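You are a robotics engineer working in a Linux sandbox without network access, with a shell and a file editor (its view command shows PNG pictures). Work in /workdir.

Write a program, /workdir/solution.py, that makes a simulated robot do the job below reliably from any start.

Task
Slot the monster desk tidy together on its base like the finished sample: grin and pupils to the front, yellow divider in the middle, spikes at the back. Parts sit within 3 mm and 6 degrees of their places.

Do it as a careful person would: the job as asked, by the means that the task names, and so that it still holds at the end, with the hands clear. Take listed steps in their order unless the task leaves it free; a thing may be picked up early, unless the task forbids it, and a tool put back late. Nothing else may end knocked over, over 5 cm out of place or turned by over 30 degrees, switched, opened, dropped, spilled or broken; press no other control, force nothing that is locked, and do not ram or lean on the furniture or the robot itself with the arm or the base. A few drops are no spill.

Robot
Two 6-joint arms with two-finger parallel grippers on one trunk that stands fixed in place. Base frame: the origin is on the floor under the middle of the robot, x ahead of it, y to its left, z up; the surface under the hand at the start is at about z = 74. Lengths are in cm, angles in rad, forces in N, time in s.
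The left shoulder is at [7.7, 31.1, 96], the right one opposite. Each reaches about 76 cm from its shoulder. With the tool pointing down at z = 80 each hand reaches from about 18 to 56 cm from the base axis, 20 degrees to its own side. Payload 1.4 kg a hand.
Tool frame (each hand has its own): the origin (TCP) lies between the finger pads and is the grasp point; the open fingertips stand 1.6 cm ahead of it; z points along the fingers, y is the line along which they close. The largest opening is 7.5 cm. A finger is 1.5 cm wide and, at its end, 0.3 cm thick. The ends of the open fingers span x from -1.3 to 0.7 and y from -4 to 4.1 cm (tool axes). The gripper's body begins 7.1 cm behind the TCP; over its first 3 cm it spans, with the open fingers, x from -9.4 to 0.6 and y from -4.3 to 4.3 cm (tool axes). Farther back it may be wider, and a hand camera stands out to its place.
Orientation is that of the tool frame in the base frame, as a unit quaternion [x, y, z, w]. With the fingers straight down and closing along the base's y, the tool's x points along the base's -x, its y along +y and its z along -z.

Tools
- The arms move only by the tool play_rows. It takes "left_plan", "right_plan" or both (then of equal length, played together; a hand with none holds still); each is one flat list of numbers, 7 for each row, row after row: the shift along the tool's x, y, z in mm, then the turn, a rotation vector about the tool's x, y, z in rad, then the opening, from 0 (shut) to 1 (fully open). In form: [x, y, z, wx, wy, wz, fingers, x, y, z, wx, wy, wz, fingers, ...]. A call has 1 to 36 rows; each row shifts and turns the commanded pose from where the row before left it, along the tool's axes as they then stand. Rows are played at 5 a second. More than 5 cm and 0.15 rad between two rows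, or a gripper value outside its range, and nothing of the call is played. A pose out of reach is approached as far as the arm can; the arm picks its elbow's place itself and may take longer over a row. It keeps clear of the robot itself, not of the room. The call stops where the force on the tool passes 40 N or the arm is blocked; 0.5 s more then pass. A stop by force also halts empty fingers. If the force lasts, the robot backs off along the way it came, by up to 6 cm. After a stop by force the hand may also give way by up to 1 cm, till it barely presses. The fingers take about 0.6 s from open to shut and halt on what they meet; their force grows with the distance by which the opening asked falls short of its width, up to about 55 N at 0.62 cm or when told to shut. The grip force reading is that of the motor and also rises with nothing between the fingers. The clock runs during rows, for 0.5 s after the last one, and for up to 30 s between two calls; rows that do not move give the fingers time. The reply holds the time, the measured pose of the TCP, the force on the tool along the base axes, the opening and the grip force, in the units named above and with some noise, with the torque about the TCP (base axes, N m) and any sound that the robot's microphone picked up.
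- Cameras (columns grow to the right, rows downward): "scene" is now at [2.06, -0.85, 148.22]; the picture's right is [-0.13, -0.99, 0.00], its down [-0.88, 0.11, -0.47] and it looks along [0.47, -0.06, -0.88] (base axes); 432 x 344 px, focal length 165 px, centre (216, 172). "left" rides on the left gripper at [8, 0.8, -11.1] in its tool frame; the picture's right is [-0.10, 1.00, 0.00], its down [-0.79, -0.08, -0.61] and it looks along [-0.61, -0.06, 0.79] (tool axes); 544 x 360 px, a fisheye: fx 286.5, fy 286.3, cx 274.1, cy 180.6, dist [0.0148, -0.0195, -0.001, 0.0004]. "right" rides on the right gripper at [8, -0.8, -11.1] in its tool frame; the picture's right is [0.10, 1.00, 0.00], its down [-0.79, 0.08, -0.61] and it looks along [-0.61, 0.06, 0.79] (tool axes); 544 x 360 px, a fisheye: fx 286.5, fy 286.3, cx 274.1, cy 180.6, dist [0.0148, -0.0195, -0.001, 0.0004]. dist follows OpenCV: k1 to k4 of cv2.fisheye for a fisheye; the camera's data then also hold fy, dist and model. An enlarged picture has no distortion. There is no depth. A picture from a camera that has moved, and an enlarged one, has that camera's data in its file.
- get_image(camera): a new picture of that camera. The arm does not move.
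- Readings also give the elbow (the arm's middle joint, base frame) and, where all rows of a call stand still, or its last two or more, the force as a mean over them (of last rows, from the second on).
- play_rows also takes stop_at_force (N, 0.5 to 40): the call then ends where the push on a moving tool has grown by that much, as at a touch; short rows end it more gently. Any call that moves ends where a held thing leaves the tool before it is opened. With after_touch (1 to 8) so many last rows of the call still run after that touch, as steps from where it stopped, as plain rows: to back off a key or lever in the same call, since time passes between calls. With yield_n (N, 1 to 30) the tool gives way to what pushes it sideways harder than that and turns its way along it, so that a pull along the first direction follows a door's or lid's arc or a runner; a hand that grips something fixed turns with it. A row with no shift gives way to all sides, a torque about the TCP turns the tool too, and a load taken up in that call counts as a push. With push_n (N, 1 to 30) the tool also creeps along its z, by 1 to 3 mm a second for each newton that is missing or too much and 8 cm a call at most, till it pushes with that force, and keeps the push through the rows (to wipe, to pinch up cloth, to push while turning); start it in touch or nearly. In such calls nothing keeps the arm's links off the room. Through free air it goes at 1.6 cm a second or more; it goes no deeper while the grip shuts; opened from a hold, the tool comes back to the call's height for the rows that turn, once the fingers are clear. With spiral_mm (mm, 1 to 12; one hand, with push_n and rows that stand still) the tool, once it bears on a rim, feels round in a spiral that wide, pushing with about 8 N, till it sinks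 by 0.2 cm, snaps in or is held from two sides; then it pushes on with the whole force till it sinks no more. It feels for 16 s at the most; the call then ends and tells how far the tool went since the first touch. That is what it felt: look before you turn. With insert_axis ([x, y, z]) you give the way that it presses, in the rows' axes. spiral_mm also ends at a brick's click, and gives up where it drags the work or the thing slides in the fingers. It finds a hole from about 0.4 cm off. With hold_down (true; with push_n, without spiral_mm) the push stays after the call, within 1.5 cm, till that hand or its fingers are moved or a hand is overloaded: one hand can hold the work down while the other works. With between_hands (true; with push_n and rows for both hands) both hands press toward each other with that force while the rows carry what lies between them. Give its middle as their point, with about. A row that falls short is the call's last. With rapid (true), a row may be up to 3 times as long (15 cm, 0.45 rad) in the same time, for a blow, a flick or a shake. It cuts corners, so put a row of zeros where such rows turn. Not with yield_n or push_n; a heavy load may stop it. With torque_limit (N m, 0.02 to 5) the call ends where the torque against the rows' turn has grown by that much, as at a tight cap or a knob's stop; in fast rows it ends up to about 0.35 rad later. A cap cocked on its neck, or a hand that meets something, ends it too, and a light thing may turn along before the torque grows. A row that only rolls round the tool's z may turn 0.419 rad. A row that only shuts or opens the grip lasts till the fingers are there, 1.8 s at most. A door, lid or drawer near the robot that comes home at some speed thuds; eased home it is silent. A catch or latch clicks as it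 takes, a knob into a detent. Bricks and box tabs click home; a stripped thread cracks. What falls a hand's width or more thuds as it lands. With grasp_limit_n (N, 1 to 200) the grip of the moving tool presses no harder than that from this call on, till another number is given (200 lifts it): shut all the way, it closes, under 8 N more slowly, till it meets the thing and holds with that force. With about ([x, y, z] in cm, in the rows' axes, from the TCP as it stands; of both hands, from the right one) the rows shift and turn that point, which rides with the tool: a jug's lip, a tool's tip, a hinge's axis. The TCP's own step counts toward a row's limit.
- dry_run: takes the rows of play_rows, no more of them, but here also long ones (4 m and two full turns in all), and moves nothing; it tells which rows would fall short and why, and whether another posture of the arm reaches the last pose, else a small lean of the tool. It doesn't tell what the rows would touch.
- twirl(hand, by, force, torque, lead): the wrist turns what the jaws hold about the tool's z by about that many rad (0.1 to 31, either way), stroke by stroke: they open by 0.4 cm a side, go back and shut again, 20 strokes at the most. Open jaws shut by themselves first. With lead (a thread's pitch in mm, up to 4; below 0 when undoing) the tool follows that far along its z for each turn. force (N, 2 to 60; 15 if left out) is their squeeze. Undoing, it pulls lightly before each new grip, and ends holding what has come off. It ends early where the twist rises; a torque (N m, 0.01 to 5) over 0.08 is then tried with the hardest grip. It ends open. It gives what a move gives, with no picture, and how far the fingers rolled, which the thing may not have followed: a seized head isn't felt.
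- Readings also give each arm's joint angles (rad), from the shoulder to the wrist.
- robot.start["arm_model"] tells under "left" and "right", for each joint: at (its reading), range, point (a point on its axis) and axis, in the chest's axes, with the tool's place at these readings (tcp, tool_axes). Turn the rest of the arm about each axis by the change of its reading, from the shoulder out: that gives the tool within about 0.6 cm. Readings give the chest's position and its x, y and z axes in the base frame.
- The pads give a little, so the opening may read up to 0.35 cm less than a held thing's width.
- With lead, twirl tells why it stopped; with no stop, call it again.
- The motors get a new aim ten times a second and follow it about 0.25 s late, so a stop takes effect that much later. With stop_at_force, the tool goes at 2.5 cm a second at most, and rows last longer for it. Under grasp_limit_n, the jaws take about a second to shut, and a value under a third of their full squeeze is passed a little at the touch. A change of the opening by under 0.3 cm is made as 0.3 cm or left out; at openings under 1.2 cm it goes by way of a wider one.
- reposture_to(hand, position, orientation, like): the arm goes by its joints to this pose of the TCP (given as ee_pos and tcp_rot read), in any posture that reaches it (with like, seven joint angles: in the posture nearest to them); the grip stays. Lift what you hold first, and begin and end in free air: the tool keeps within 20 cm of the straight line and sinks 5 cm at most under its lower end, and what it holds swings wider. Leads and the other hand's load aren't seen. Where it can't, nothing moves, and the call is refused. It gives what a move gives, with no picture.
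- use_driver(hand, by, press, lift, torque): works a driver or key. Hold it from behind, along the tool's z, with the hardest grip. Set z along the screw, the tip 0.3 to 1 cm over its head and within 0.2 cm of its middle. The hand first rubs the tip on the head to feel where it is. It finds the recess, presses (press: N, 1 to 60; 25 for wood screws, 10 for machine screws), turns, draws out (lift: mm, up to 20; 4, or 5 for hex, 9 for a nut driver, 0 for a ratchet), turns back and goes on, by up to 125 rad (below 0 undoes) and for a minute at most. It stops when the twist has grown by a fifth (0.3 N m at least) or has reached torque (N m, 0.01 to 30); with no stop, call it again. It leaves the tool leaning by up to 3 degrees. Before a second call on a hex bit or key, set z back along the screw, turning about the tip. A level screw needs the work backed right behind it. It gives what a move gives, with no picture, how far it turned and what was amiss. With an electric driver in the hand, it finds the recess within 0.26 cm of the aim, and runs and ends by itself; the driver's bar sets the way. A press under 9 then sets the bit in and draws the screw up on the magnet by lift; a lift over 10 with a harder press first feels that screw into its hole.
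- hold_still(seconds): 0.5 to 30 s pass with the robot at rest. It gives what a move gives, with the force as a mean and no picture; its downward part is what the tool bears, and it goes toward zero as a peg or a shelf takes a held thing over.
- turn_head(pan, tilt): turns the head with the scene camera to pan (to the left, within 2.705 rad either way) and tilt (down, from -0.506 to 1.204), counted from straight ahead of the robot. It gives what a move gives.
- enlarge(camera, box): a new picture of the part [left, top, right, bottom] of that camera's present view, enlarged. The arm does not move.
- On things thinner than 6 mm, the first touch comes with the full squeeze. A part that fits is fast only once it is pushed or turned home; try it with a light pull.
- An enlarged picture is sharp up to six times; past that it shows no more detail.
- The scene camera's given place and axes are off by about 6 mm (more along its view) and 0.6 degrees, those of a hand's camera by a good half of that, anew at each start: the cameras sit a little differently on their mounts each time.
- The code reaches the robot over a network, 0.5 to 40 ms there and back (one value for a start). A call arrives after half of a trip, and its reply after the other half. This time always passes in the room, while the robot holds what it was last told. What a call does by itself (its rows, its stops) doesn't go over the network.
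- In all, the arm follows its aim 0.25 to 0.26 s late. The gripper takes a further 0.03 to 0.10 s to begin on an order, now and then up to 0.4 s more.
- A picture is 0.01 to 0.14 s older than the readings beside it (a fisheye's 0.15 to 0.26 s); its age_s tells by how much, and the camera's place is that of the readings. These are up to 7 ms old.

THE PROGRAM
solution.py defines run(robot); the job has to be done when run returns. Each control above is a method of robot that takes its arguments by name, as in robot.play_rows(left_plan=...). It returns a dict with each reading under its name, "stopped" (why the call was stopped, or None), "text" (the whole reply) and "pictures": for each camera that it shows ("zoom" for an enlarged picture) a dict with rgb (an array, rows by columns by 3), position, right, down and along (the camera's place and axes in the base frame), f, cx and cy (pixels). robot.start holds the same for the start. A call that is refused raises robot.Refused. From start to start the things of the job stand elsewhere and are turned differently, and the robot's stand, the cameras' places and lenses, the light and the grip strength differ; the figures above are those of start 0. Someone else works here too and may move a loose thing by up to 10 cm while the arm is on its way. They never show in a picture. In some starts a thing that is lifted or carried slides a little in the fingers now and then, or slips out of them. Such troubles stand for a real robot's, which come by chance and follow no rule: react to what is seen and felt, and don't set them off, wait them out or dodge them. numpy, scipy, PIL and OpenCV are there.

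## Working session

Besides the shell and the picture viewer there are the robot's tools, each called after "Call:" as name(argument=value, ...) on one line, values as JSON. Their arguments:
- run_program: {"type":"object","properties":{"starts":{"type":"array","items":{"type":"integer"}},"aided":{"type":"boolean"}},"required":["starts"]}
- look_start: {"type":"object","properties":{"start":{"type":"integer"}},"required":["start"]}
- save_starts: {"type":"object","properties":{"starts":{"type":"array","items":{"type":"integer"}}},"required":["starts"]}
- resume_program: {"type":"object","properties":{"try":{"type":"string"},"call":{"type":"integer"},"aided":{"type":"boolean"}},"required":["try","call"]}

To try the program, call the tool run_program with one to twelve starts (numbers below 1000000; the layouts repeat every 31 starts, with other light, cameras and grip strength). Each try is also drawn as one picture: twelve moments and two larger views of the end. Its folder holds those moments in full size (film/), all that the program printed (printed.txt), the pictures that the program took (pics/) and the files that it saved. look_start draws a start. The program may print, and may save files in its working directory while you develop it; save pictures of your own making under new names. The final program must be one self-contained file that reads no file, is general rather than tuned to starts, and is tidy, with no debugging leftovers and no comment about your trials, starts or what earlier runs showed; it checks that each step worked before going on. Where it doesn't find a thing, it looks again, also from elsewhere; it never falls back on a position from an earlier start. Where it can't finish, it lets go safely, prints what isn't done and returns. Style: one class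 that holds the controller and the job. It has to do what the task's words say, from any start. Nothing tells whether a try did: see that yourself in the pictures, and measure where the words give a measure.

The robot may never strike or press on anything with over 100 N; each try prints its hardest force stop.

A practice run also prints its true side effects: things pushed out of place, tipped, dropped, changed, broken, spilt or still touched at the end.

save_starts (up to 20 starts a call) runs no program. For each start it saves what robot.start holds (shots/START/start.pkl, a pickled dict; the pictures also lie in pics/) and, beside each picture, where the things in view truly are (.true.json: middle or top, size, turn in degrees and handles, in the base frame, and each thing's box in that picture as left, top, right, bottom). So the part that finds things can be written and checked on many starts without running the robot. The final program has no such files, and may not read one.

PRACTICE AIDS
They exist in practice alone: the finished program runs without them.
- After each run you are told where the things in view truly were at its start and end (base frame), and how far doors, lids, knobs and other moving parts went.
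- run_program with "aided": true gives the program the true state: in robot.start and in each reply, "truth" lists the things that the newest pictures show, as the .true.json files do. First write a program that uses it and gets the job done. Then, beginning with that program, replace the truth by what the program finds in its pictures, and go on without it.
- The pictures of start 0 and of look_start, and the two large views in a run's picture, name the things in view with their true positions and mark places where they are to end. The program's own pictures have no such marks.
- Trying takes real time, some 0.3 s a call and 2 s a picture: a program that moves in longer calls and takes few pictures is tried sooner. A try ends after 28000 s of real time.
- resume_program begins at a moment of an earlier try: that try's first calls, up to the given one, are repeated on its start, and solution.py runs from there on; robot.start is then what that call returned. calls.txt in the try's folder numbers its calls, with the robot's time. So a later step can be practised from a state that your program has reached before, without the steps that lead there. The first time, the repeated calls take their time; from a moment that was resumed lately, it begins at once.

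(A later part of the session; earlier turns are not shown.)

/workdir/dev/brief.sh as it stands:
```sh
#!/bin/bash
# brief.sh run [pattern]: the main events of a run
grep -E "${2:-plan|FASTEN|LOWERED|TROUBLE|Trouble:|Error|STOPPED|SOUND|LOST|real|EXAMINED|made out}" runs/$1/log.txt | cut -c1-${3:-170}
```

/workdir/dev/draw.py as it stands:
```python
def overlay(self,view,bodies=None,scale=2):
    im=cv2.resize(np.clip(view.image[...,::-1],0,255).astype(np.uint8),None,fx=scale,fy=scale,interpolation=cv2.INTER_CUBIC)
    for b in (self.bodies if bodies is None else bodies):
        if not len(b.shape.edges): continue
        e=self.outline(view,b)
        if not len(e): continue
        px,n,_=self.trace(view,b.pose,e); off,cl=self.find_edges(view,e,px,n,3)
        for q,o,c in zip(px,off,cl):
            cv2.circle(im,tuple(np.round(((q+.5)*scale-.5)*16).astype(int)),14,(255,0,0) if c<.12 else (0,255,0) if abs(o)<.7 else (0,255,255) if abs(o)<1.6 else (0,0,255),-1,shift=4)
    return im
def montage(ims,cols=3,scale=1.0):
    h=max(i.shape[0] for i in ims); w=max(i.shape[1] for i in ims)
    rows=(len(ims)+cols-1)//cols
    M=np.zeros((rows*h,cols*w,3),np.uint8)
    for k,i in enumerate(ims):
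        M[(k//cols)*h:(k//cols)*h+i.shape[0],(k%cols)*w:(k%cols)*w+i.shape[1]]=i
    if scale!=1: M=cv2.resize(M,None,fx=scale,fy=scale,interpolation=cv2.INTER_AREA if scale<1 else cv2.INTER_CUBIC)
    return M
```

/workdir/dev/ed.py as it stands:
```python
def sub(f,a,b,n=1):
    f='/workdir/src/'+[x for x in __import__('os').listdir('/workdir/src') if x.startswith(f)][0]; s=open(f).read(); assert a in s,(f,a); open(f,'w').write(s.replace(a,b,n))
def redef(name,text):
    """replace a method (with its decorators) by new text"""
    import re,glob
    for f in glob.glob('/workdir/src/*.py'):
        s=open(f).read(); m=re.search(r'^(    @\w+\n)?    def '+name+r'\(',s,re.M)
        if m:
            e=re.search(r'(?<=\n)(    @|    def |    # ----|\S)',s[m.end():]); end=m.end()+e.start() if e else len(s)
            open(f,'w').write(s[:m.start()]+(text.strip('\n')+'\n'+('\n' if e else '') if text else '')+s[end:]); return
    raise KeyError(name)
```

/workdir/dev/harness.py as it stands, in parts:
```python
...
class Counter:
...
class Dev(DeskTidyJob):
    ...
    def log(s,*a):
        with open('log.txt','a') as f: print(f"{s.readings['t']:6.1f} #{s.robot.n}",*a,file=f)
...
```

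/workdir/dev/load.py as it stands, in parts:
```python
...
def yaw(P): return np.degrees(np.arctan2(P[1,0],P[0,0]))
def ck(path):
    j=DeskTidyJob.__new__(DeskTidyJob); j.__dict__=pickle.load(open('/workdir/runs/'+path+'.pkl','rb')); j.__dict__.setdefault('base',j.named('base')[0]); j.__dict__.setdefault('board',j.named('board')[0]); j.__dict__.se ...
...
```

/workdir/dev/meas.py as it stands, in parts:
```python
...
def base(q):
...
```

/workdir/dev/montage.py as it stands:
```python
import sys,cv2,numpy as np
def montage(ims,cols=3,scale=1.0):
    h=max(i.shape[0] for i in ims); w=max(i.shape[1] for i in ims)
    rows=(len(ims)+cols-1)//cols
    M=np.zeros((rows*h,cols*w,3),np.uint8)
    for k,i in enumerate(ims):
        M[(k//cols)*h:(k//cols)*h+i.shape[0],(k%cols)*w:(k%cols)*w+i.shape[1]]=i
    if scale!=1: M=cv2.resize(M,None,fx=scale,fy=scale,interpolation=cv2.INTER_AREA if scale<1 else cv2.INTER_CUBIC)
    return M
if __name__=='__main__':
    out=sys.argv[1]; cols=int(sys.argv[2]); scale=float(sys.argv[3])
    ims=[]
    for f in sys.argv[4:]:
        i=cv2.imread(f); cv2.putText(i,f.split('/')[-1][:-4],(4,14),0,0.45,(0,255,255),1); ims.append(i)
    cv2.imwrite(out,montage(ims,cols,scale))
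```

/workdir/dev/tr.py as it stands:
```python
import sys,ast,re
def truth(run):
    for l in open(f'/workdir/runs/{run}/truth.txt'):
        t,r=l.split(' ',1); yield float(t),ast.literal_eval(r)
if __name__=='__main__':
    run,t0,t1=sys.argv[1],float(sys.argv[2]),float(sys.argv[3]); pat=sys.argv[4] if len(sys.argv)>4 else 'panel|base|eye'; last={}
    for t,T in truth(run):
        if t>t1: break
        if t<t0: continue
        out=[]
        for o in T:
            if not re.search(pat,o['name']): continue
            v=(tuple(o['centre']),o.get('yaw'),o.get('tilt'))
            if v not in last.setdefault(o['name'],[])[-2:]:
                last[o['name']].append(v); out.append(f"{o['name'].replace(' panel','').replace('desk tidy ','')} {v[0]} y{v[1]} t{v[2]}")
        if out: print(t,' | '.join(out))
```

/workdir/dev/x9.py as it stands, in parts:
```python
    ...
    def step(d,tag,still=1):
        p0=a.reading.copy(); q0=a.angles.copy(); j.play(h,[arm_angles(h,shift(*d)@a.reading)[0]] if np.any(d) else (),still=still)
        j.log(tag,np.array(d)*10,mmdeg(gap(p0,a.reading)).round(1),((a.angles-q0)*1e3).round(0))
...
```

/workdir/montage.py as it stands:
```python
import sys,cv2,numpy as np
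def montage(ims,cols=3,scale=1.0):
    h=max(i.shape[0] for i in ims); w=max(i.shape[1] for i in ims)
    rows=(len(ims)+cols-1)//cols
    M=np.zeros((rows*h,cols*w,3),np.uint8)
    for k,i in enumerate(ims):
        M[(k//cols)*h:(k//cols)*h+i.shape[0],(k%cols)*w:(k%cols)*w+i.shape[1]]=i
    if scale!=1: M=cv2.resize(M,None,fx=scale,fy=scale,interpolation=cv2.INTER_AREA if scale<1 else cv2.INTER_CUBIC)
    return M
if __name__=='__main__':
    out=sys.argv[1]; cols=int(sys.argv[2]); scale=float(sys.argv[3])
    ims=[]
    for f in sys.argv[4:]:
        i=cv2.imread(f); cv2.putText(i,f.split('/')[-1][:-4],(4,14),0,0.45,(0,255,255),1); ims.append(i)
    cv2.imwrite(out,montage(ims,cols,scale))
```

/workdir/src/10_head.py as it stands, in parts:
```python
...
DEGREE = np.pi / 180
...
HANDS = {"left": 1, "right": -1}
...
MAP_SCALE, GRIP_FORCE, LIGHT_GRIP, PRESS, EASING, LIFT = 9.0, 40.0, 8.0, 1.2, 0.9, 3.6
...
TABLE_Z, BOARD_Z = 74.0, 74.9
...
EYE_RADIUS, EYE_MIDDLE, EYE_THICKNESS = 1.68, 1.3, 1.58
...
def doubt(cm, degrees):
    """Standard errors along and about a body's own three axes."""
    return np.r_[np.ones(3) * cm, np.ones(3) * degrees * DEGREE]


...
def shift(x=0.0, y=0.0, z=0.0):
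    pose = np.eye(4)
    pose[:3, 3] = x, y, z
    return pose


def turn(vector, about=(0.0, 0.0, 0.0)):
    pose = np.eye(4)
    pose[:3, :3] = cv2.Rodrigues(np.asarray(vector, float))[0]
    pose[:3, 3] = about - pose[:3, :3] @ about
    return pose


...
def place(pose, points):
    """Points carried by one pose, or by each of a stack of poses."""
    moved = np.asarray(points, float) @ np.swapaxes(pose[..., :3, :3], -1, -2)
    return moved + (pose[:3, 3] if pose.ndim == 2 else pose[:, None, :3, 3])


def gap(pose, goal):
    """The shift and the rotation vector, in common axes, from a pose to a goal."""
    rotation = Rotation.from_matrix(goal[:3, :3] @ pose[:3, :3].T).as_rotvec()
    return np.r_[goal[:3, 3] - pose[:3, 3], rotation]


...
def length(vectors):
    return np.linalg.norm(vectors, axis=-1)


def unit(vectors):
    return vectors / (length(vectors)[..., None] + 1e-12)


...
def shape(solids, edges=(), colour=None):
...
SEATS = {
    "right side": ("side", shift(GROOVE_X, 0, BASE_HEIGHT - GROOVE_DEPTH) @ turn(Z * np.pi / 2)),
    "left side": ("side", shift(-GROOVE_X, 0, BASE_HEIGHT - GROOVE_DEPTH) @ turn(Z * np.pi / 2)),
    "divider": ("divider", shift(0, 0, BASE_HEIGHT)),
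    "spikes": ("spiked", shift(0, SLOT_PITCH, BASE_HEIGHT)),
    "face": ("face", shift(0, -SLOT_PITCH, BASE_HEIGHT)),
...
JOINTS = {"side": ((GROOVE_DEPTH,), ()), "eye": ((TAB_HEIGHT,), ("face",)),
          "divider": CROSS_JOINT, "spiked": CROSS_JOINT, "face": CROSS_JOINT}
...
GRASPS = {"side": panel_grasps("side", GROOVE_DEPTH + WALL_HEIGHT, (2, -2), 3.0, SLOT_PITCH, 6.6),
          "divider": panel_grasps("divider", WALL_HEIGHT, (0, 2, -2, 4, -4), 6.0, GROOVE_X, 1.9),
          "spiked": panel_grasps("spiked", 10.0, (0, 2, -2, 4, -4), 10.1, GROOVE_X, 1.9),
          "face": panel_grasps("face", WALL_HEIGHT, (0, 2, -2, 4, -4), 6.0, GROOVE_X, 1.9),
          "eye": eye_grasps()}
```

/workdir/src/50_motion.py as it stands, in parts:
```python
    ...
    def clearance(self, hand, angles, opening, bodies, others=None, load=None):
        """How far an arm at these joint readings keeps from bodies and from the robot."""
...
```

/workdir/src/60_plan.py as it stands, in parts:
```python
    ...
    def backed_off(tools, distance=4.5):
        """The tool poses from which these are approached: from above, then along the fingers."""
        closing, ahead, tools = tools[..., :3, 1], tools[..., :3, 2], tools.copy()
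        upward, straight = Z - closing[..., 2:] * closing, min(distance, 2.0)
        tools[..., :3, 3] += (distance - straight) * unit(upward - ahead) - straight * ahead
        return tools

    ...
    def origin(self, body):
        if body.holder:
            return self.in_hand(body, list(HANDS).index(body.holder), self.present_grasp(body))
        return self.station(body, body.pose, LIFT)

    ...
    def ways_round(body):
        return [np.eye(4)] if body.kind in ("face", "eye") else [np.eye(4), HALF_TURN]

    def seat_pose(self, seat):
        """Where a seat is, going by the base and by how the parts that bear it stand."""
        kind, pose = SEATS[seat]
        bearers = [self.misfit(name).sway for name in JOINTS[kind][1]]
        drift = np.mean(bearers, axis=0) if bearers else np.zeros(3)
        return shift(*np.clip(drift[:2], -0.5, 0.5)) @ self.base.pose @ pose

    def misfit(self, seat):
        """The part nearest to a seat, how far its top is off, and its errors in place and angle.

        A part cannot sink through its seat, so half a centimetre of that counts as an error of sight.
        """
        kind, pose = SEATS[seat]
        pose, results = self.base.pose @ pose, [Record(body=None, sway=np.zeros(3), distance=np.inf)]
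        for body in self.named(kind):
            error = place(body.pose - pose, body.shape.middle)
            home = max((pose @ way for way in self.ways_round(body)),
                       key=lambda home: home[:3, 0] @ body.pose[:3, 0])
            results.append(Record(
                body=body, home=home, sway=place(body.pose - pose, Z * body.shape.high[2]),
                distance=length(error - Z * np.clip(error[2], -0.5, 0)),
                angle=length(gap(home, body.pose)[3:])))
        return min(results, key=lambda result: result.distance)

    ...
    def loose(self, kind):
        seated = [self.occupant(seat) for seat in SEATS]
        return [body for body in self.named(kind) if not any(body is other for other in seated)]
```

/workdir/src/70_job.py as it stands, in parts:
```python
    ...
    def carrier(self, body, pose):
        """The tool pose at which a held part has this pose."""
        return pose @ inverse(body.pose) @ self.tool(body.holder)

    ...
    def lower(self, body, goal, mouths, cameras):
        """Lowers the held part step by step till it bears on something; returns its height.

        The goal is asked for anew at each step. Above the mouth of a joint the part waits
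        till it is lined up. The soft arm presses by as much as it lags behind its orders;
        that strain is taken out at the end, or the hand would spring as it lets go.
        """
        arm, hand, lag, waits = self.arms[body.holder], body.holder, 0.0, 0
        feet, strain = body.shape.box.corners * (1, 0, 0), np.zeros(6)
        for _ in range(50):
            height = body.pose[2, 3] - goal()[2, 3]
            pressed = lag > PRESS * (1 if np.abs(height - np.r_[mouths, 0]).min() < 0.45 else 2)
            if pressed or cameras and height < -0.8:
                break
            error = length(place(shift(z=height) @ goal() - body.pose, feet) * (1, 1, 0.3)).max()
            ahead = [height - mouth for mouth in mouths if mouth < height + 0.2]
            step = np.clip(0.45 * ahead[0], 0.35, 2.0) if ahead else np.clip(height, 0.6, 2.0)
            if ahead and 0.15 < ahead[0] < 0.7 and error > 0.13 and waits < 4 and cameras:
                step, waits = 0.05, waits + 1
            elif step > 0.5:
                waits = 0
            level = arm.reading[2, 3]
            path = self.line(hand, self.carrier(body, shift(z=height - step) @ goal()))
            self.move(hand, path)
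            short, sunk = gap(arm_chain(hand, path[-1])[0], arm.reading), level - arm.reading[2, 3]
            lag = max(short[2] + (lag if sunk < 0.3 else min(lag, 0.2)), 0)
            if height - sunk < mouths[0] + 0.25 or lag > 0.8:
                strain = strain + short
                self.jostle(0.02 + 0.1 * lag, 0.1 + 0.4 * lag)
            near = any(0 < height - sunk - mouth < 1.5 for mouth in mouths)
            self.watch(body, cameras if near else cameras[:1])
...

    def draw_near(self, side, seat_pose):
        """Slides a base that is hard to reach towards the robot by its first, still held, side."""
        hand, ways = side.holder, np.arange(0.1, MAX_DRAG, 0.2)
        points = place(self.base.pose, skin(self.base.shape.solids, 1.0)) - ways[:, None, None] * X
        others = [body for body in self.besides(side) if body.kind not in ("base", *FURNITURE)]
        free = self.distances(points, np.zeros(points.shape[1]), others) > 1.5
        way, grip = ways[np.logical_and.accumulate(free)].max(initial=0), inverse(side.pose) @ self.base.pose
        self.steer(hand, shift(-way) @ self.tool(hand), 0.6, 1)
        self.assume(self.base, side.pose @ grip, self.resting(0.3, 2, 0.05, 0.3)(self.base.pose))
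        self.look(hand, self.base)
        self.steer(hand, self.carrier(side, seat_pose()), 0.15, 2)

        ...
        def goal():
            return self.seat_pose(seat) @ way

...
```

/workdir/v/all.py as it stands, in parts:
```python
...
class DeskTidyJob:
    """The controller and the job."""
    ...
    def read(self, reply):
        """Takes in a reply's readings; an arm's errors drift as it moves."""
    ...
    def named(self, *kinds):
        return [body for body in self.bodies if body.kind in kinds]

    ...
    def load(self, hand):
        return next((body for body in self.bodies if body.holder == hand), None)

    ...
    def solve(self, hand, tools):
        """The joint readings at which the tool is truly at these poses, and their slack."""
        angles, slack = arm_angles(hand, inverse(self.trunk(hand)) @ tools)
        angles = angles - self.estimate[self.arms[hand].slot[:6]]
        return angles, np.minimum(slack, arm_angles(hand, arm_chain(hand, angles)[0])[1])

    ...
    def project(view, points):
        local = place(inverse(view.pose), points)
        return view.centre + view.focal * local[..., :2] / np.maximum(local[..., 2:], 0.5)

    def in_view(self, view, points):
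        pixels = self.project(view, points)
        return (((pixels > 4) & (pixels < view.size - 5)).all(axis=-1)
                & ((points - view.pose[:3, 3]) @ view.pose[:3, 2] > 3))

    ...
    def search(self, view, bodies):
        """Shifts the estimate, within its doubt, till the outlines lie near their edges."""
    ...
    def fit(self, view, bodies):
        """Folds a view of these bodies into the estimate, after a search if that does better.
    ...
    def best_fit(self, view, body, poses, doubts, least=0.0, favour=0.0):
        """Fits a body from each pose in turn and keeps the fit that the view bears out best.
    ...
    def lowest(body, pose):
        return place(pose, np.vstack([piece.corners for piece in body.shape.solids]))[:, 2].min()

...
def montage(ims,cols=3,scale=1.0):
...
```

```bash
cd /workdir; awk '$1>268 && $1<337' runs/041_start154/log.txt | grep -v steer | cut -c1-175 | head -42; python3 dev/tr.py 041_start154 262 337 'divider|side' | cut -c1-150 | head -24
```

```text
 269.0 #174 DROPPED divider 3.3
 271.8 #176 TROUBLE the left hand was stopped on its way
 287.0 #186     look 62 None cam 0.1mm 0.01d sam:1096/0.92 sid:194/0.84 spi:224/0.98 div:170/0.45 fac:329/0.96 bas:414/0.98 eye:67/1.00 eye:73/0.92 sid:144/1.00  
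 287.0 #186 ADVANCE divider
 287.0 #186 plan divider left [17.8 37.7 93.4] 0.54 left [-0.17  0.   -0.98  0.03  0.    6.9 ] w 0.6 lean 0 insert cpu 0.0
 287.0 #187     look 63 left cam 1.1mm 0.54d sid:65/1.00 spi:29/1.00 div*:170/0.76 bas:294/0.98 sid:135/1.00 d[-0.5 -1.  -1.1  0.   0.2 -0.2] 
 307.9 #191     look 64 right cam 3.1mm 0.59d sam:22/0.73 sid:119/0.99 div*:266/1.00 bas:330/0.75 eye:34/1.00 sid:120/0.97 d[ 1.5 -0.4 -8.2 -0.2  0.2  0. ] 
 307.9 #192     look 65 left cam 2.5mm 0.38d sam:188/0.76 sid:206/0.99 div:158/0.87 fac:62/0.79 bas:230/0.79 eye:74/0.88 sid:173/0.97  
 310.7 #194     look 66 right cam 0.7mm 0.10d sam:22/0.73 sid:106/0.98 div*:275/0.97 bas:332/0.75 eye:34/1.00 sid:108/0.96 d[-0.1  0.1  0.5 -0.1 -0.   0. ] 
 310.7 #195     look 67 left cam 0.3mm 0.05d sam:203/0.73 sid:214/0.96 div:158/0.92 fac:50/0.76 bas:227/0.83 eye:74/0.89 sid:172/0.99  
 310.7 #195   off [ 1.2 -0.1 91.5  0.4 -0.2 -0.1] F [0.7, -0.6, 0.3] w 0.52
 312.6 #197     look 68 right cam 0.3mm 0.07d sam:22/0.73 sid:93/0.99 div*:282/0.90 bas:330/0.75 eye:34/1.00 sid:99/0.93 d[ 0.3  0.2 -1.4 -0.  -0.1  0. ] 
 312.6 #198     look 69 left cam 0.3mm 0.04d sam:183/0.72 sid:211/0.97 div:158/0.91 fac:34/0.85 bas:227/0.83 eye:64/0.89 sid:173/0.99  
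 312.6 #198   off [ 1.3  1.  78.9  0.4 -0.4 -0.2] F [1.2, -0.7, -0.7] w 0.52
 314.4 #200     look 70 right cam 0.1mm 0.04d sam:22/0.73 sid:95/0.97 div*:281/0.93 bas:331/0.76 eye:34/1.00 sid:104/0.92 d[ 0.1  0.1  0.4 -0.1  0.1  0. ] 
 314.4 #200   off [-0.3 -1.1 78.1 -0.4  0.1 -0.1] F [1.9, -1.2, -0.4] w 0.52
 315.8 #202     look 71 right cam 0.2mm 0.01d sam:22/0.73 sid:92/0.97 div*:273/0.92 bas:331/0.75 eye:34/1.00 sid:99/0.92 d[ 0.3 -0.1  0.  -0.1 -0.1  0. ] 
 315.8 #202   off [ 0.3  0.  73.8 -0.3  0.  -0.2] F [1.1, -0.3, -0.8] w 0.52
 317.4 #204     look 72 right cam 0.2mm 0.03d sam:22/0.73 sid:85/0.96 div*:259/0.92 bas:331/0.76 eye:34/1.00 sid:98/0.90 d[-0.4 -0.   0.6 -0.1  0.  -0. ] 
 317.4 #204   off [-0.4 -1.9 64.7 -0.6  0.3 -0.2] F [-0.7, -0.7, -0.3] w 0.52
 318.9 #206     look 73 right cam 0.1mm 0.01d sid:74/0.97 div*:248/0.93 bas:331/0.76 eye:34/1.00 sid:85/0.95 d[-0.2 -0.3  0.1 -0.1 -0.  -0. ] 
 318.9 #207     look 74 left cam 0.5mm 0.07d sam:143/0.69 sid:190/0.99 div:156/0.95 fac:7/1.00 bas:222/0.93 eye:40/0.82 sid:175/0.98  
 318.9 #207   off [-0.5  0.2 53.7 -0.  -0.1  0.3] F [-0.9, 0.5, 1.3] w 0.52
 320.7 #209     look 75 right cam 0.1mm 0.02d sid:62/0.97 div*:233/0.93 bas:282/0.71 eye:34/1.00 sid:71/0.94 d[ 0.4  0.  -0.2 -0.  -0.  -0. ] 
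 320.7 #210     look 76 left cam 0.2mm 0.05d sam:130/0.65 sid:182/0.98 div:153/0.89 bas:222/0.99 eye:37/0.76 sid:175/0.78  
 320.7 #210   off [-0.9  0.2 46.5  0.  -0.2  0.2] F [-1.0, -0.5, -0.2] w 0.52
 322.4 #212     look 77 right cam 0.1mm 0.02d sid:55/0.96 div*:204/0.94 bas:280/0.71 eye:26/1.00 sid:65/0.98 d[-0.7  0.3 -0.1 -0.   0.  -0. ] 
 322.4 #213     look 78 left cam 0.5mm 0.11d sam:133/0.69 sid:180/0.98 div:151/0.89 bas:223/0.97 eye:37/0.81 sid:175/0.98  
 322.4 #213   off [-1.9  0.5 41.5  0.1  0.2 -0.2] F [-0.1, -0.3, -0.9] w 0.52
 324.1 #215     look 79 right cam 0.1mm 0.01d sid:54/1.00 div*:220/0.92 bas:277/0.73 eye:26/1.00 sid:65/0.25 d[-0.3  0.  -0.2 -0.  -0.  -0. ] 
 324.1 #216     look 80 left cam 0.5mm 0.08d sam:126/0.64 sid:178/0.99 div:152/0.89 bas:224/0.98 eye:35/0.89 sid:175/0.40  
 324.1 #216   off [-1.   0.5 40.3  0.2 -0.1 -0.2] F [0.9, -0.7, 1.0] w 0.52
 326.1 #218     look 81 right cam 0.2mm 0.04d sid:54/1.00 div*:219/0.91 bas:275/0.68 eye:25/1.00 sid:64/0.53 d[-0.   0.1  0.3  0.   0.  -0. ] 
 326.1 #219     look 82 left cam 0.2mm 0.02d sam:129/0.60 sid:178/0.98 div:154/0.90 bas:228/0.98 eye:35/0.86 sid:174/0.93  
 326.1 #219   off [-1.7  0.4 40.4 -0.1 -0.  -0.2] F [1.0, -1.0, 1.9] w 0.52
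 327.7 #221     look 83 right cam 0.2mm 0.04d sid:55/1.00 div*:217/0.88 bas:275/0.83 eye:25/1.00 sid:64/0.08 d[ 0.   0.2  0.5  0.  -0.  -0. ] 
 327.7 #221   off [ 0.8  0.2 40.1 -0.1 -0.1  0.1] F [-0.1, 0.2, 2.6] w 0.52
 329.1 #223     look 84 right cam 0.1mm 0.02d sid:55/0.15 div*:197/0.82 bas:272/0.71 eye:25/1.00 sid:65/0.03 d[ 1.5  0.1  0.1  0.  -1.3 -0. ] 
 329.1 #223   off [ 2.8  0.5 38.7  0.  -1.3  0.1] F [0.4, -0.3, 3.1] w 0.52
 330.5 #225     look 85 right cam 0.2mm 0.02d sid:55/0.07 div*:213/0.76 bas:268/0.68 eye:25/1.00 sid:65/0.06 d[ 2.6 -0.3  0.5 -0.1 -1.4 -0. ] 
 330.5 #225   off [ 6.2  0.3 36.7 -0.2 -2.4  0.2] F [-3.2, 1.9, 3.4] w 0.52
 332.6 #227     look 86 right cam 0.1mm 0.01d sid:56/0.12 div*:191/0.84 bas:268/0.71 eye:21/1.00 sid:65/0.06 d[ 5.  -0.1  1.   0.  -3.4  0. ] 
262.2 side (45.5, 12.0, 79.9) y0.0 t0 | side (45.5, 2.0, 79.9) y0.0 t0 | divider (55.5, 24.5, 78.9) y-90.0 t0
267.9 divider (55.4, 24.6, 81.8) y-90.0 t0
269.0 divider (55.5, 24.6, 80.9) y-90.0 t3
270.5 divider (55.3, 24.6, 80.9) y-90.0 t0
280.9 divider (33.8, 32.1, 115.0) y-178.0 t25
286.0 divider (18.5, 36.6, 96.2) y180.0 t9
293.8 divider (45.6, 7.5, 90.3) y91.0 t0
307.9 divider (45.6, 7.5, 90.2) y91.0 t0
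310.7 divider (45.5, 7.1, 89.3) y90.0 t0
312.6 divider (45.4, 7.1, 88.1) y90.0 t0
314.4 divider (45.6, 7.0, 88.0) y90.0 t0
315.8 divider (45.5, 7.0, 87.6) y90.0 t0
317.4 side (45.5, 11.9, 80.0) y0.0 t1 | side (45.5, 1.9, 80.0) y0.0 t1 | divider (45.7, 6.9, 86.7) y90.0 t1
318.9 side (45.5, 12.0, 79.9) y0.0 t0 | side (45.5, 2.0, 79.9) y0.0 t0 | divider (45.5, 6.9, 85.6) y90.0 t0
320.7 divider (45.5, 6.9, 84.9) y90.0 t0
322.4 side (45.5, 1.9, 79.9) y0.0 t1 | divider (45.5, 6.8, 84.4) y90.0 t1
322.4 side (45.5, 12.0, 79.9) y0.0 t0
324.1 side (45.5, 12.1, 79.9) y0.0 t1 | side (45.5, 2.0, 79.9) y0.0 t0 | divider (45.5, 6.9, 84.3) y90.0 t0
326.1 side (45.5, 12.1, 79.9) y0.0 t2
327.7 side (45.5, 12.3, 79.9) y0.0 t4 | side (45.5, 2.0, 79.9) y0.0 t0 | divider (45.5, 7.1, 84.3) y90.0 t0
329.1 side (45.5, 12.5, 79.9) y0.0 t7 | side (45.5, 2.3, 79.9) y0.0 t4 | divider (45.5, 7.2, 84.1) y90.0 t1
330.5 side (45.5, 12.8, 79.9) y0.0 t12 | side (45.5, 2.6, 79.9) y0.0 t9 | divider (45.5, 7.5, 83.9) y90.0 t2
332.6 side (45.5, 12.6, 79.9) y0.0 t9 | side (45.5, 2.5, 79.9) y0.0 t7 | divider (45.5, 7.3, 83.9) y90.0 t3
334.9 side (45.5, 2.5, 79.9) y0.0 t6
```

```bash
cd /workdir; cat > dev/t51.py <<'E'
# stalls at joint mouths and how they ended
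import glob,re,sys,numpy as np,collections
M={'side':[7],'eye':[12],'divider':[80,40],'spiked':[80,40],'face':[80,40]}
n=collections.Counter(); out=[]
for r in sorted(sum((glob.glob(f'/workdir/runs/{p}*') for p in sys.argv[1:]),[])):
    try: L=open(r+'/log.txt').read().split('\n')
    except Exception: continue
    seq=[]; kind=None
    for l in L:
        m=re.search(r'plan (\w+) .* insert',l)
        if m: kind=m.group(1)
        if 'set_down' in l and 'plan' in l: kind=None
        m=re.search(r'off \[([^\]]*)\]',l)
        if m: seq.append(np.r_[float(l.split()[0]),np.array(m.group(1).split(),float)])
        m=re.search(r'LOWERED (\S+)mm',l)
        if m and kind and seq:
            S=np.array(seq); end=float(m.group(1))
            for mouth in M[kind]:
                if S[:,3].min()>mouth+3 or S[0,3]<mouth: continue
                n[kind,mouth]+=1
                at=np.flatnonzero(np.abs(S[:,3]-mouth)<2.6)
                stuck=end>mouth-9 and end>3.5
                if len(at)>=3 or stuck:
                    out.append((kind,mouth,'STUCK' if stuck else 'ok',r[14:],S[at[0],0] if len(at) else 0,' '.join(f"({x:.1f},{y:.1f},{z:.1f})" for x,y,z in S[max(at[0]-1,0):at[0]+4,1:4]) if len(at) else ''))
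        if m: seq=[]
print(n); print(collections.Counter(o[:3] for o in out))
for o in sorted(out):
    if o[2]=='STUCK' or 'all' in sys.argv: print(*o)
E
python3 dev/t51.py 033 034 035 036 037 038 039 04 | cut -c1-200
```

```text
Counter({('side', 7): 96, ('eye', 12): 54, ('divider', 40): 39, ('divider', 80): 34, ('spiked', 40): 34, ('spiked', 80): 32, ('face', 40): 30, ('face', 80): 28})
Counter({('side', 7, 'ok'): 26, ('eye', 12, 'ok'): 10, ('spiked', 80, 'ok'): 10, ('side', 7, 'STUCK'): 9, ('divider', 40, 'ok'): 6, ('eye', 12, 'STUCK'): 4, ('divider', 40, 'STUCK'): 4, ('divider', 80
divider 40 STUCK 033_start44 503.6 (0.6,0.8,44.9) (1.0,-0.4,40.1) (0.2,-0.4,38.8) (-3.2,1.5,37.4) (-4.3,1.8,37.0)
divider 40 STUCK 037_start97 390.0 (-0.1,-0.6,44.0) (0.3,0.3,41.5) (0.1,-1.1,40.2) (0.0,-1.6,39.5) (0.0,-1.7,39.5)
divider 40 STUCK 040_start127 539.6 (0.5,-0.1,43.2) (-0.5,0.5,39.9) (-0.5,0.3,39.6) (-0.3,-0.1,39.0) (-0.2,-0.5,39.4)
divider 40 STUCK 041_start154 322.4 (-0.9,0.2,46.5) (-1.9,0.5,41.5) (-1.0,0.5,40.3) (-1.7,0.4,40.4) (0.8,0.2,40.1)
eye 12 STUCK 033_start10 699.6 (-1.3,-0.7,22.7) (-0.0,0.2,13.9) (0.1,-0.3,10.0) (-0.2,-0.0,11.1) (-0.8,2.0,9.6)
eye 12 STUCK 037_start111 655.5 (-0.4,-0.7,18.2) (0.2,-1.2,12.7) (-0.5,0.0,10.9) (-0.7,0.8,10.4) (-0.4,1.1,10.3)
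eye 12 STUCK 037_start12 615.0 (0.8,-0.5,16.2) (0.1,-0.1,12.8) (-1.5,1.6,10.8) (-0.8,1.6,10.0) (-1.9,1.8,8.1)
eye 12 STUCK 037_start97 1798.6 (-1.1,-3.5,20.5) (-2.9,-1.0,14.3) (0.7,-2.0,9.3) (0.8,-1.0,6.1) (-0.3,1.9,6.2)
face 40 STUCK 033_start17 945.1 (0.5,1.3,44.6) (1.2,-0.2,40.6) (-0.1,1.6,40.0) (-0.1,1.3,40.2) (-0.2,1.1,40.2)
face 40 STUCK 040_start141 665.8 (0.4,-0.0,44.3) (-0.3,0.5,39.9) (-0.5,0.9,39.1) (-0.7,0.3,38.9) (-0.7,0.2,38.4)
side 7 STUCK 033_start28 155.0 (0.6,-1.4,14.8) (-1.2,1.2,8.3) (0.7,-0.1,6.7) (1.4,-1.5,5.4) (1.5,-1.0,4.9)
side 7 STUCK 033_start44 712.5 (-0.2,0.2,15.0) (0.7,-0.7,8.4) (-1.0,0.1,6.6) (-1.6,1.4,5.4) (-1.5,-0.2,4.9)
side 7 STUCK 037_start108 114.8 (0.2,0.3,11.8) (0.5,0.5,6.3) (-1.0,0.4,4.1) (-1.5,0.7,3.9) (-1.9,0.1,4.0)
side 7 STUCK 037_start108 302.6 (-0.5,-0.3,12.8) (0.1,1.3,8.2) (1.1,0.8,4.5) (1.5,0.8,4.6) (1.6,0.9,4.3)
side 7 STUCK 037_start3 155.0 (0.3,0.8,10.9) (0.8,1.1,7.4) (-0.4,-0.2,5.8) (-0.6,-0.0,5.2) (-0.5,0.2,5.0)
side 7 STUCK 040_start127 107.5 (0.5,1.1,11.6) (0.5,0.4,8.2) (-0.5,1.1,6.2) (-0.7,1.6,5.4) (-0.7,1.7,5.2)
side 7 STUCK 040_start127 122.2 (-1.1,1.2,16.7) (2.4,-1.9,7.3) (-1.8,1.3,9.9) (-1.2,0.5,10.5) (-0.9,-0.3,8.9)
side 7 STUCK 041_start127 160.9 (0.6,1.7,10.9) (1.9,1.4,8.3) (0.2,1.2,7.2) (-0.5,0.1,5.0) (-0.4,0.1,5.0)
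side 7 STUCK 041_start146 118.9 (0.6,0.2,10.3) (1.1,0.6,6.1) (-1.2,-0.3,5.7) (-1.2,1.1,4.6) (-1.7,0.8,4.6)
spiked 40 STUCK 033_start33 557.0 (-0.6,0.8,43.9) (-0.0,2.0,41.0) (-0.2,2.5,41.0) (-0.4,2.2,41.0) (-0.5,2.0,40.9)
spiked 40 STUCK 033_start44 344.2 (0.2,-1.5,53.4) (10.7,0.4,41.2) (3.0,-1.2,47.3) (-0.0,-0.5,44.4) (0.6,-0.9,42.6)
```

```bash
cd /workdir; cat > v/e.py <<'E'
exec(open('dev/ed.py').read())
redef('seat_pose','''
    def seat_pose(self, seat):
        """Where a seat is, going by the base and by how the parts that bear it stand."""
        kind, pose = SEATS[seat]
        pose, (mouths, bearers) = self.base.pose @ pose, JOINTS[kind]
        joint, fits = place(pose, Z * mouths[-1]), map(self.misfit, bearers)
        drifts = [place(fit.body.pose @ inverse(fit.home), joint) - joint for fit in fits if fit.body]
        return shift(*np.clip(np.mean(drifts or [0 * Z], axis=0)[:2], -0.5, 0.5)) @ pose
''')
redef('misfit','''
    def misfit(self, seat):
        """The part nearest to a seat, its right pose there and its errors in place and angle.

        A part cannot sink through its seat, so half a centimetre of that counts as an error of sight.
        """
        kind, pose = SEATS[seat]
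        pose, results = self.base.pose @ pose, [Record(body=None, distance=np.inf)]
        for body in self.named(kind):
            error = place(body.pose - pose, body.shape.middle)
            home = max((pose @ way for way in self.ways_round(body)),
                       key=lambda home: home[:3, 0] @ body.pose[:3, 0])
            results.append(Record(body=body, home=home, angle=length(gap(home, body.pose)[3:]),
                                  distance=length(error - Z * np.clip(error[2], -0.5, 0))))
        return min(results, key=lambda result: result.distance)
''')
sub('70',"""        The goal is asked for anew at each step. Above the mouth of a joint the part waits
        till it is lined up. The soft arm presses by as much as it lags behind its orders;
        that strain is taken out at the end, or the hand would spring as it lets go.
""","""        The goal is asked for anew at each step, unless the part may be dragging it along.
        Above the mouth of a joint the part waits till it is lined up. The soft arm presses by
        as much as it lags behind its orders; that strain is taken out at the end, or the hand
        would spring as it lets go.
""")
sub('70',"""            height = body.pose[2, 3] - goal()[2, 3]
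""","""            if lag < 0.4:
                aim = goal()
            height = body.pose[2, 3] - aim[2, 3]
""")
sub('70',"place(shift(z=height) @ goal() - body.pose, feet)","place(shift(z=height) @ aim - body.pose, feet)")
sub('70',"self.carrier(body, shift(z=height - step) @ goal())","self.carrier(body, shift(z=height - step) @ aim)")
E
python3 v/e.py; grep -n "sway" src/*; R=runs/041_start97; python3 montage.py v/m.png 3 0.8 $R/o01[4-9].jpg; awk '$1>50 && $1<95' $R/log.txt | grep -v steer | cut -c1-150
```

```text
  50.7 #20     look 6 right cam 1.3mm 0.01d eye*:75/0.71 d[ 0.7 -1.2 -0.5 -4.1  1.8 -1.1] 
  50.7 #20 FLAT 7 0.71->0.96 turned 76 tilt 147 yaw -96 [ 38.8 -35.3  75.5] true [([38.5, -35.7, 75.5], 148, 82.0)]
  50.7 #20 EXAMINED eye [ 38.8 -35.3  75.5] z [ 0.11  0.53 -0.84] y [ 0.99 -0.14  0.04] 
  54.8 #22     look 8 right cam 0.9mm 0.44d sam:194/0.91 eye:93/0.81  
  54.8 #22 made out eye 9 None cpu 3.7
  60.7 #24     look 10 right cam 0.2mm 0.09d sam:98/0.98 eye:78/0.76  
  60.7 #24 made out eye 11 None cpu 1.6
  68.2 #33     look 12 None cam 0.4mm 0.06d sam:1091/0.92 sid:171/0.99 sid:141/0.99 spi:243/0.99 div:194/0.89 fac:333/0.82 bas:540/0.89 eye:93/0.82  
  70.1 #41     look 13 None cam 0.2mm 0.02d sam:1091/0.92 sid:170/1.00 sid:141/0.99 spi:242/0.99 div:194/0.88 fac:333/0.82 bas:540/0.90 eye:93/0.83  
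  75.1 #43     look 14 right cam 0.7mm 0.37d sam:153/0.85 eye:93/0.95  
  75.1 #43 made out eye 15 None cpu 2.4
  81.1 #45     look 16 right cam 1.7mm 0.68d sam:542/0.85 fac:315/0.95 bas:162/0.93  
  81.1 #45 made out eye 17 (array([50.1, -5.5, 76.2]), np.float64(0.94)) cpu 2.4
  87.0 #47     look 18 right cam 1.8mm 0.28d sam:248/0.75 fac:143/0.97 bas:22/1.00 eye*:75/0.85 d[ 0.9 -1.   1.1 -2.  -0.3 -0.7] 
  87.0 #47 FLAT 19 0.85->0.84 turned 1 tilt 69 yaw 44 [51.2 -4.4 76.7] true [([50.9, -5.1, 76.4], 0, -131.0)]
  87.0 #47 EXAMINED eye [51.2 -4.4 76.7] z [0.61 0.7  0.36] y [ 0.75 -0.66  0.03] 
  87.0 #47 ADVANCE right side
  87.0 #47 plan side None [44.8 30.2 74.9] 0.02 left [-0.17  0.   -0.98  2.03  0.    7.6 ] w 0.6 lean 0 insert cpu 0.1
  87.0 #47 plan side None [44.9 44.8 74.9] 0.02 left [ 0.17  0.   -0.98 -2.03  0.    7.6 ] w 0.6 lean 0 insert cpu 0.1
```

View /workdir/v/m.png

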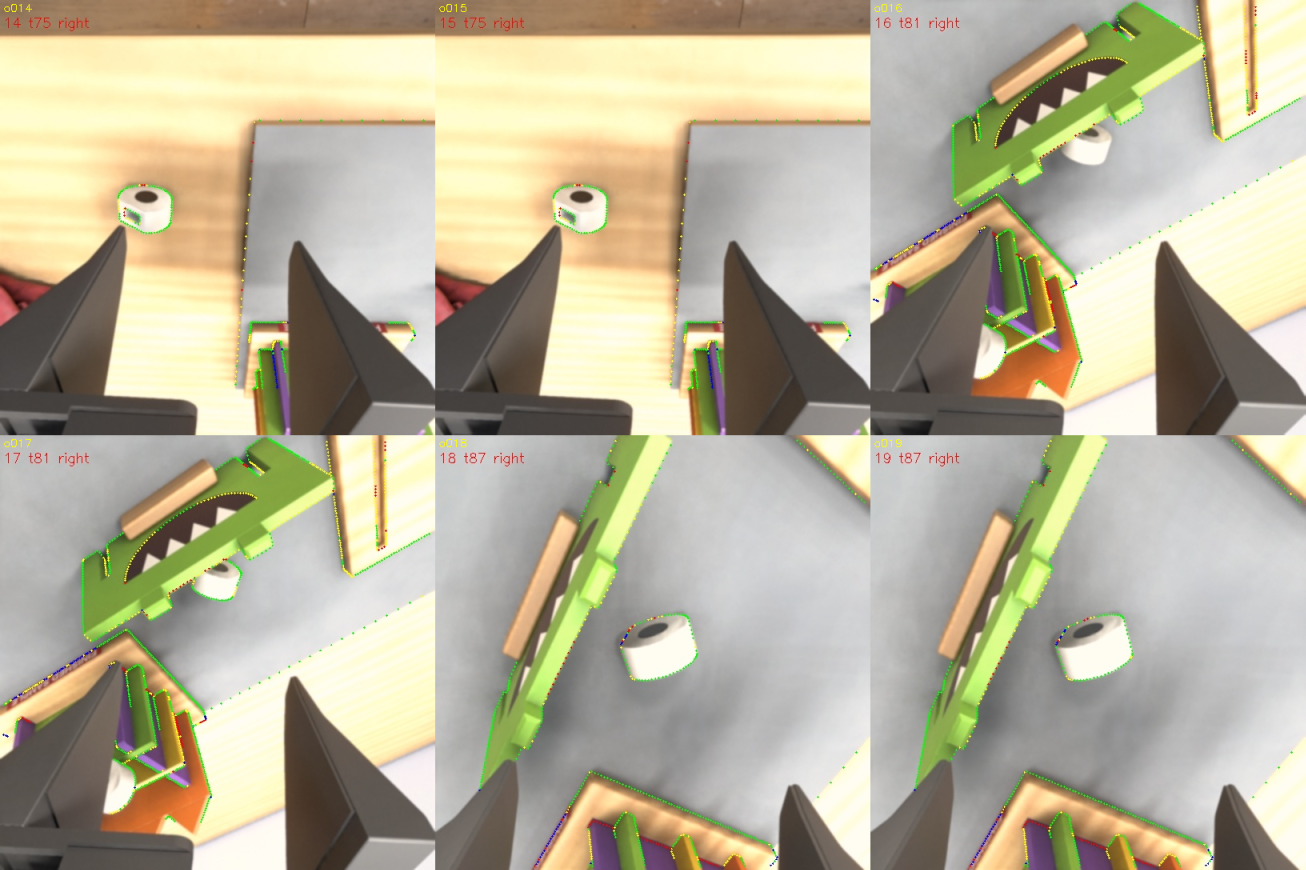

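```bash
cd /workdir; cat > v/e.py <<'E'
exec(open('dev/ed.py').read())
redef('find_flat','''
    def find_flat(self, view, eye):
        """Tries an eye at every roll, which only its small flat gives away; upright is likeliest."""
        floor = self.lowest(eye, eye.pose)
        sight, poses = unit(place(eye.pose, EYE_MIDDLE * Z) - view.pose[:3, 3]), []
        first = np.arctan2(*eye.pose[2, ::2]) if abs(eye.pose[2, 1]) < 0.7 else 0
        for angle in first + np.arange(20) * np.pi / 10:
            pose = eye.pose @ turn(Y * angle, EYE_MIDDLE * Z)
            poses.append(shift(*sight * (floor - self.lowest(eye, pose)) / min(sight[2], -0.3)) @ pose)
        self.best_fit(view, eye, poses, lambda pose: doubt(0.15, (2, 5, 2)), favour=0.07)
''')
E
python3 v/e.py; cat > dev/t47.py <<'E'
exec(open('/workdir/dev/load.py').read())
import collections; C=collections.Counter()
for f in sorted(sum((glob.glob(f'/workdir/runs/{p}*/ff*.pkl') for p in sys.argv[1:]),[])):
    d,view,eye=pickle.load(open(f,'rb')); j=DeskTidyJob.__new__(DeskTidyJob); j.__dict__=d; view.distances={}
    tr=[t for t in d['truth'] if 'eye' in t['name'] and length(np.array(t['centre'])-eye.pose[:3,3])<4]
    if not tr: continue
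    tr=min(tr,key=lambda t:length(np.array(t['centre'])-eye.pose[:3,3]))
    j.find_flat(view,eye); tilt=np.degrees(np.arccos(eye.pose[2,2])); yw=yaw(eye.pose); dy=(yw-tr['yaw']+90)%180-90
    C[tr['tilt']]+=1
    if abs(tilt-tr['tilt'])>8 or abs(dy)>8: print(f[14:],f"{eye.support:.2f} {len(eye.spots)} tilt {tilt:.0f} yaw {yw:.0f}",tr['tilt'],tr['yaw'],tr['centre'])
print(C)
E
python3 dev/t47.py 039 04
```

```text
041_start152/ff777.pkl 0.84 63 tilt 40 yaw -90 90 133.0 [57.8, -11.6, 75.7]
Counter({0: 54, 90: 10, 148: 2, 169: 1, 180: 1})
```

```bash
cd /workdir; cat > dev/t52.py <<'E'
# why no plan: feasible first grasps of a loose part
exec(open('/workdir/dev/load.py').read())
j=ck(sys.argv[1]); kind=sys.argv[2]; j.setbacks=0
print([(t['centre'],t['tilt'],t['yaw']) for t in j.truth if kind in t['name']])
for b in j.loose(kind):
  print(place(b.pose,b.shape.middle),'z',b.pose[:3,2],'y',b.pose[:3,1]); st=j.origin(b); G=GRASPS[kind]
  for side,h in enumerate(HANDS):
    sl=j.solve(h,np.array([st.tools,shift(z=LIFT)@st.tools,j.backed_off(st.tools)]))[1]
    corners = np.array([(x, y, z) for x, z in ((-9.6, -5.2), (10.5, -9.7)) for y in (-4, 4)]); head=place(st.tools,corners)[...,2].min(axis=1)-TABLE_Z
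    m=np.where(head>0,(sl+[[0],[.02],[.04]]).min(axis=0),-9); print(h,(m>0.03).sum())
    for i in np.argsort(-m)[:int(sys.argv[3]) if len(sys.argv)>3 else 6]:
        if m[i]<-0.3: break
        g=G[i]; T=st.tools[i]; qq=j.solve(h,np.array([j.backed_off(T,back) for back in (0,1.5,3,4.5)]))[0]
        print('  ',i,'firm' if g.firm else 'tooth',round(g.lean/DEGREE),'ahead',T[:3,2],'slack',sl[:,i],[(o.kind,float(c.round(2))) for o in j.bodies for c in [j.clearance(h,qq,g.opening,[o],[]).min()] if c<0.15])
E
python3 dev/t52.py 041_start146/ck209 divider; ls runs/041_start110/ck* | tail -3;  ls runs/041_start152/ck* | tr '\n' ' ' | sed 's/runs.041_start152.//g'; P="plan div|TROUBLE|EXAMINED div|made out div.*array"; echo; dev/brief.sh 041_start152 "$P" 140 | head -14;  dev/brief.sh 041_start110 "$P" 140 | head -14
```

```text
[([65.3, 14.7, 78.9], 5, -90.0)]
[65.53 15.2  78.97] z [-0.09 -0.    1.  ] y [-1.   -0.01 -0.09]
left 5
   1236 tooth 0 ahead [ 0.82  0.01 -0.57] slack [1.11 1.1  1.19] [('spiked', -0.28), ('board', -0.24), ('divider', -0.04)]
   1234 tooth 0 ahead [ 0.71  0.01 -0.71] slack [0.77 0.74 0.97] [('spiked', -0.29), ('divider', -0.27)]
   1176 tooth 0 ahead [ 0.82  0.01 -0.57] slack [0.73 0.72 0.98] [('stand', -0.22), ('board', -0.26), ('divider', -0.04)]
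   1174 tooth 0 ahead [ 0.71  0.01 -0.71] slack [0.41 0.38 0.59] [('divider', -0.27)]
   1232 tooth 0 ahead [ 0.58  0.01 -0.82] slack [0.38 0.33 0.51] [('spiked', -0.29), ('divider', -0.29)]
   1172 tooth 0 ahead [ 0.58  0.01 -0.82] slack [ 0.03 -0.01  0.15] [('divider', -0.29)]
right 0
runs/041_start110/ck87.pkl
runs/041_start110/ck903.pkl
runs/041_start110/ck936.pkl
ck134.pkl ck160.pkl ck201.pkl ck233.pkl ck273.pkl ck305.pkl ck34.pkl ck345.pkl ck377.pkl ck417.pkl ck449.pkl ck489.pkl ck521.pkl ck561.pkl ck593.pkl ck633.pkl ck665.pkl ck724.pkl ck777.pkl ck809.pkl ck81.pkl ck861.pkl ck862.pkl 
 204.7 #134 plan divider None [60.7 19.1 75. ] 4.43 left [-0.87  0.   -0.5  -1.83  0.    7.11] w 0.6 lean -7 insert cpu 1.5
 260.9 #160 TROUBLE the divider slipped out of the left hand
 418.8 #233 TROUBLE no divider can be brought to its place
 573.4 #305 TROUBLE no divider can be brought to its place
 727.1 #377 TROUBLE no divider can be brought to its place
 881.4 #449 TROUBLE no divider can be brought to its place
1038.4 #521 TROUBLE no divider can be brought to its place
1205.8 #593 TROUBLE no divider can be brought to its place
1372.1 #665 TROUBLE no divider can be brought to its place
1506.0 #724 TROUBLE the eye slipped out of the right hand
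1727.3 #809 TROUBLE no divider can be brought to its place
1867.6 #861 TROUBLE the right hand missed the eye
1868.5 #862 TROUBLE the right hand has no free way
 122.5 #64 TROUBLE the side slipped out of the left hand
 252.2 #173 plan divider None [61.1 24.4 74.9] 2.88 left [ 0.34  0.   -0.94 -2.07  0.    7.19] w 0.6 lean 7 insert cpu 0.5
 290.1 #194 TROUBLE the divider slipped out of the left hand
 462.8 #270 TROUBLE no divider can be brought to its place
 630.4 #344 TROUBLE no divider can be brought to its place
 797.4 #418 TROUBLE no divider can be brought to its place
 964.5 #492 TROUBLE no divider can be brought to its place
1140.6 #566 TROUBLE no divider can be brought to its place
1321.5 #640 TROUBLE no divider can be brought to its place
1507.1 #714 TROUBLE no divider can be brought to its place
1694.5 #788 TROUBLE no divider can be brought to its place
1884.6 #862 TROUBLE no divider can be brought to its place
2085.7 #936 TROUBLE no divider can be brought to its place
```

```bash
cd /workdir; for r in 041_start152 041_start110; do grep -n "made out div" runs/$r/log.txt | head -3; done; python3 montage.py v/m.png 2 0.6 runs/041_start152/o$(grep "look.* None" runs/041_start152/log.txt | awk '$1>262{printf "%03d",$4; exit}').jpg runs/041_start110/o$(grep "look.* None" runs/041_start110/log.txt | awk '$1>292{printf "%03d",$4; exit}').jpg
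```

```text
132: 280.3 #180 made out divider 66 None cpu 0.1
134: 285.2 #182 made out divider 68 None cpu 0.1
136: 289.5 #184 made out divider 70 None cpu 0.2
138: 306.1 #213 made out divider 68 None cpu 0.1
140: 310.2 #215 made out divider 70 None cpu 0.1
142: 323.9 #218 made out divider 72 None cpu 0.2
```

View /workdir/v/m.png

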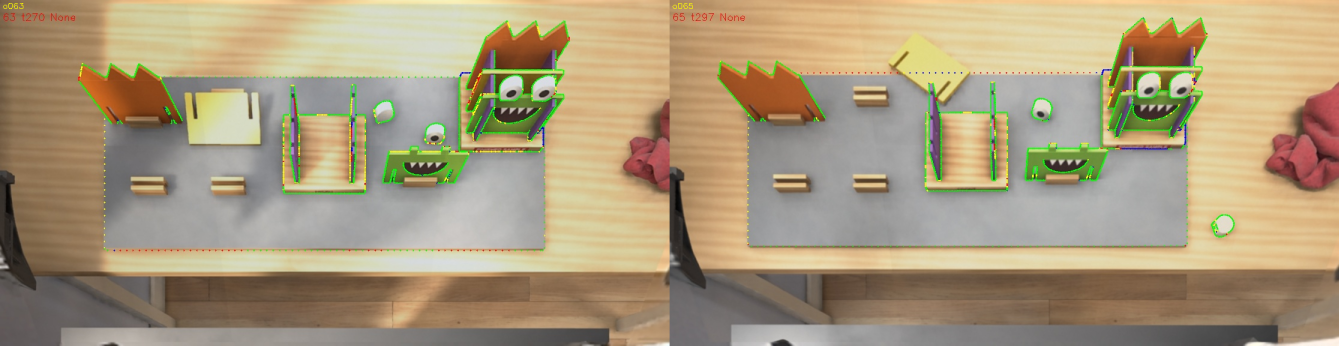

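```bash
cd /workdir; cat > v/p.py <<'E'
exec(open('/workdir/dev/load.py').read())
ims=[]
for r in ('041_start152','041_start110'):
    k=0
    for f in sorted(glob.glob(f'runs/{r}/mo*.pkl'),key=lambda f:int(f.split('mo')[-1][:-4])):
        d,view,kind,spot=pickle.load(open(f,'rb')); j=DeskTidyJob.__new__(DeskTidyJob); j.__dict__=d
        tr=[t for t in d['truth'] if 'divider' in t['name']]
        if kind!='divider' or not tr: continue
        c=np.array(tr[0]['centre'],float)
        if not j.in_view(view,c[None])[0]: continue
        hsv=cv2.cvtColor(view.image,cv2.COLOR_RGB2HSV); p=j.project(view,c[None])[0].astype(int)
        print(f[5:],view.image[p[1],p[0]].round(),hsv[p[1],p[0]].round(2),j.cast[view.holder])
        hue,depth,val=cv2.split(hsv); lab=(hue>47)&(hue<70)&(depth>0.12)&(val>150)
        im=np.clip(view.image[...,::-1],0,255).astype(np.uint8).copy(); im2=im.copy(); im2[lab]=im2[lab]//2+(100,0,0); ims+=[im,im2]; k+=1
        if k==3: break
cv2.imwrite('v/m.png',montage(ims,6,0.45))
E
python3 v/p.py
```

```text
041_start152/mo180.pkl [76. 61. 50.] [26.43  0.35 76.37] [0.99 1.01 1.01]
041_start152/mo182.pkl [227. 221. 181.] [ 51.74   0.2  226.97] [1.   1.01 0.99]
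041_start152/mo189.pkl [219. 217. 189.] [ 56.33   0.14 219.16] [1.04 1.   0.95]
041_start110/mo213.pkl [254. 246. 151.] [ 55.17   0.4  253.87] [0.97 0.99 1.05]
041_start110/mo218.pkl [57. 51. 45.] [31.31  0.21 57.02] [0.96 0.99 1.05]
041_start110/mo223.pkl [112. 108. 104.] [ 28.71   0.07 112.11] [0.97 0.99 1.05]
```

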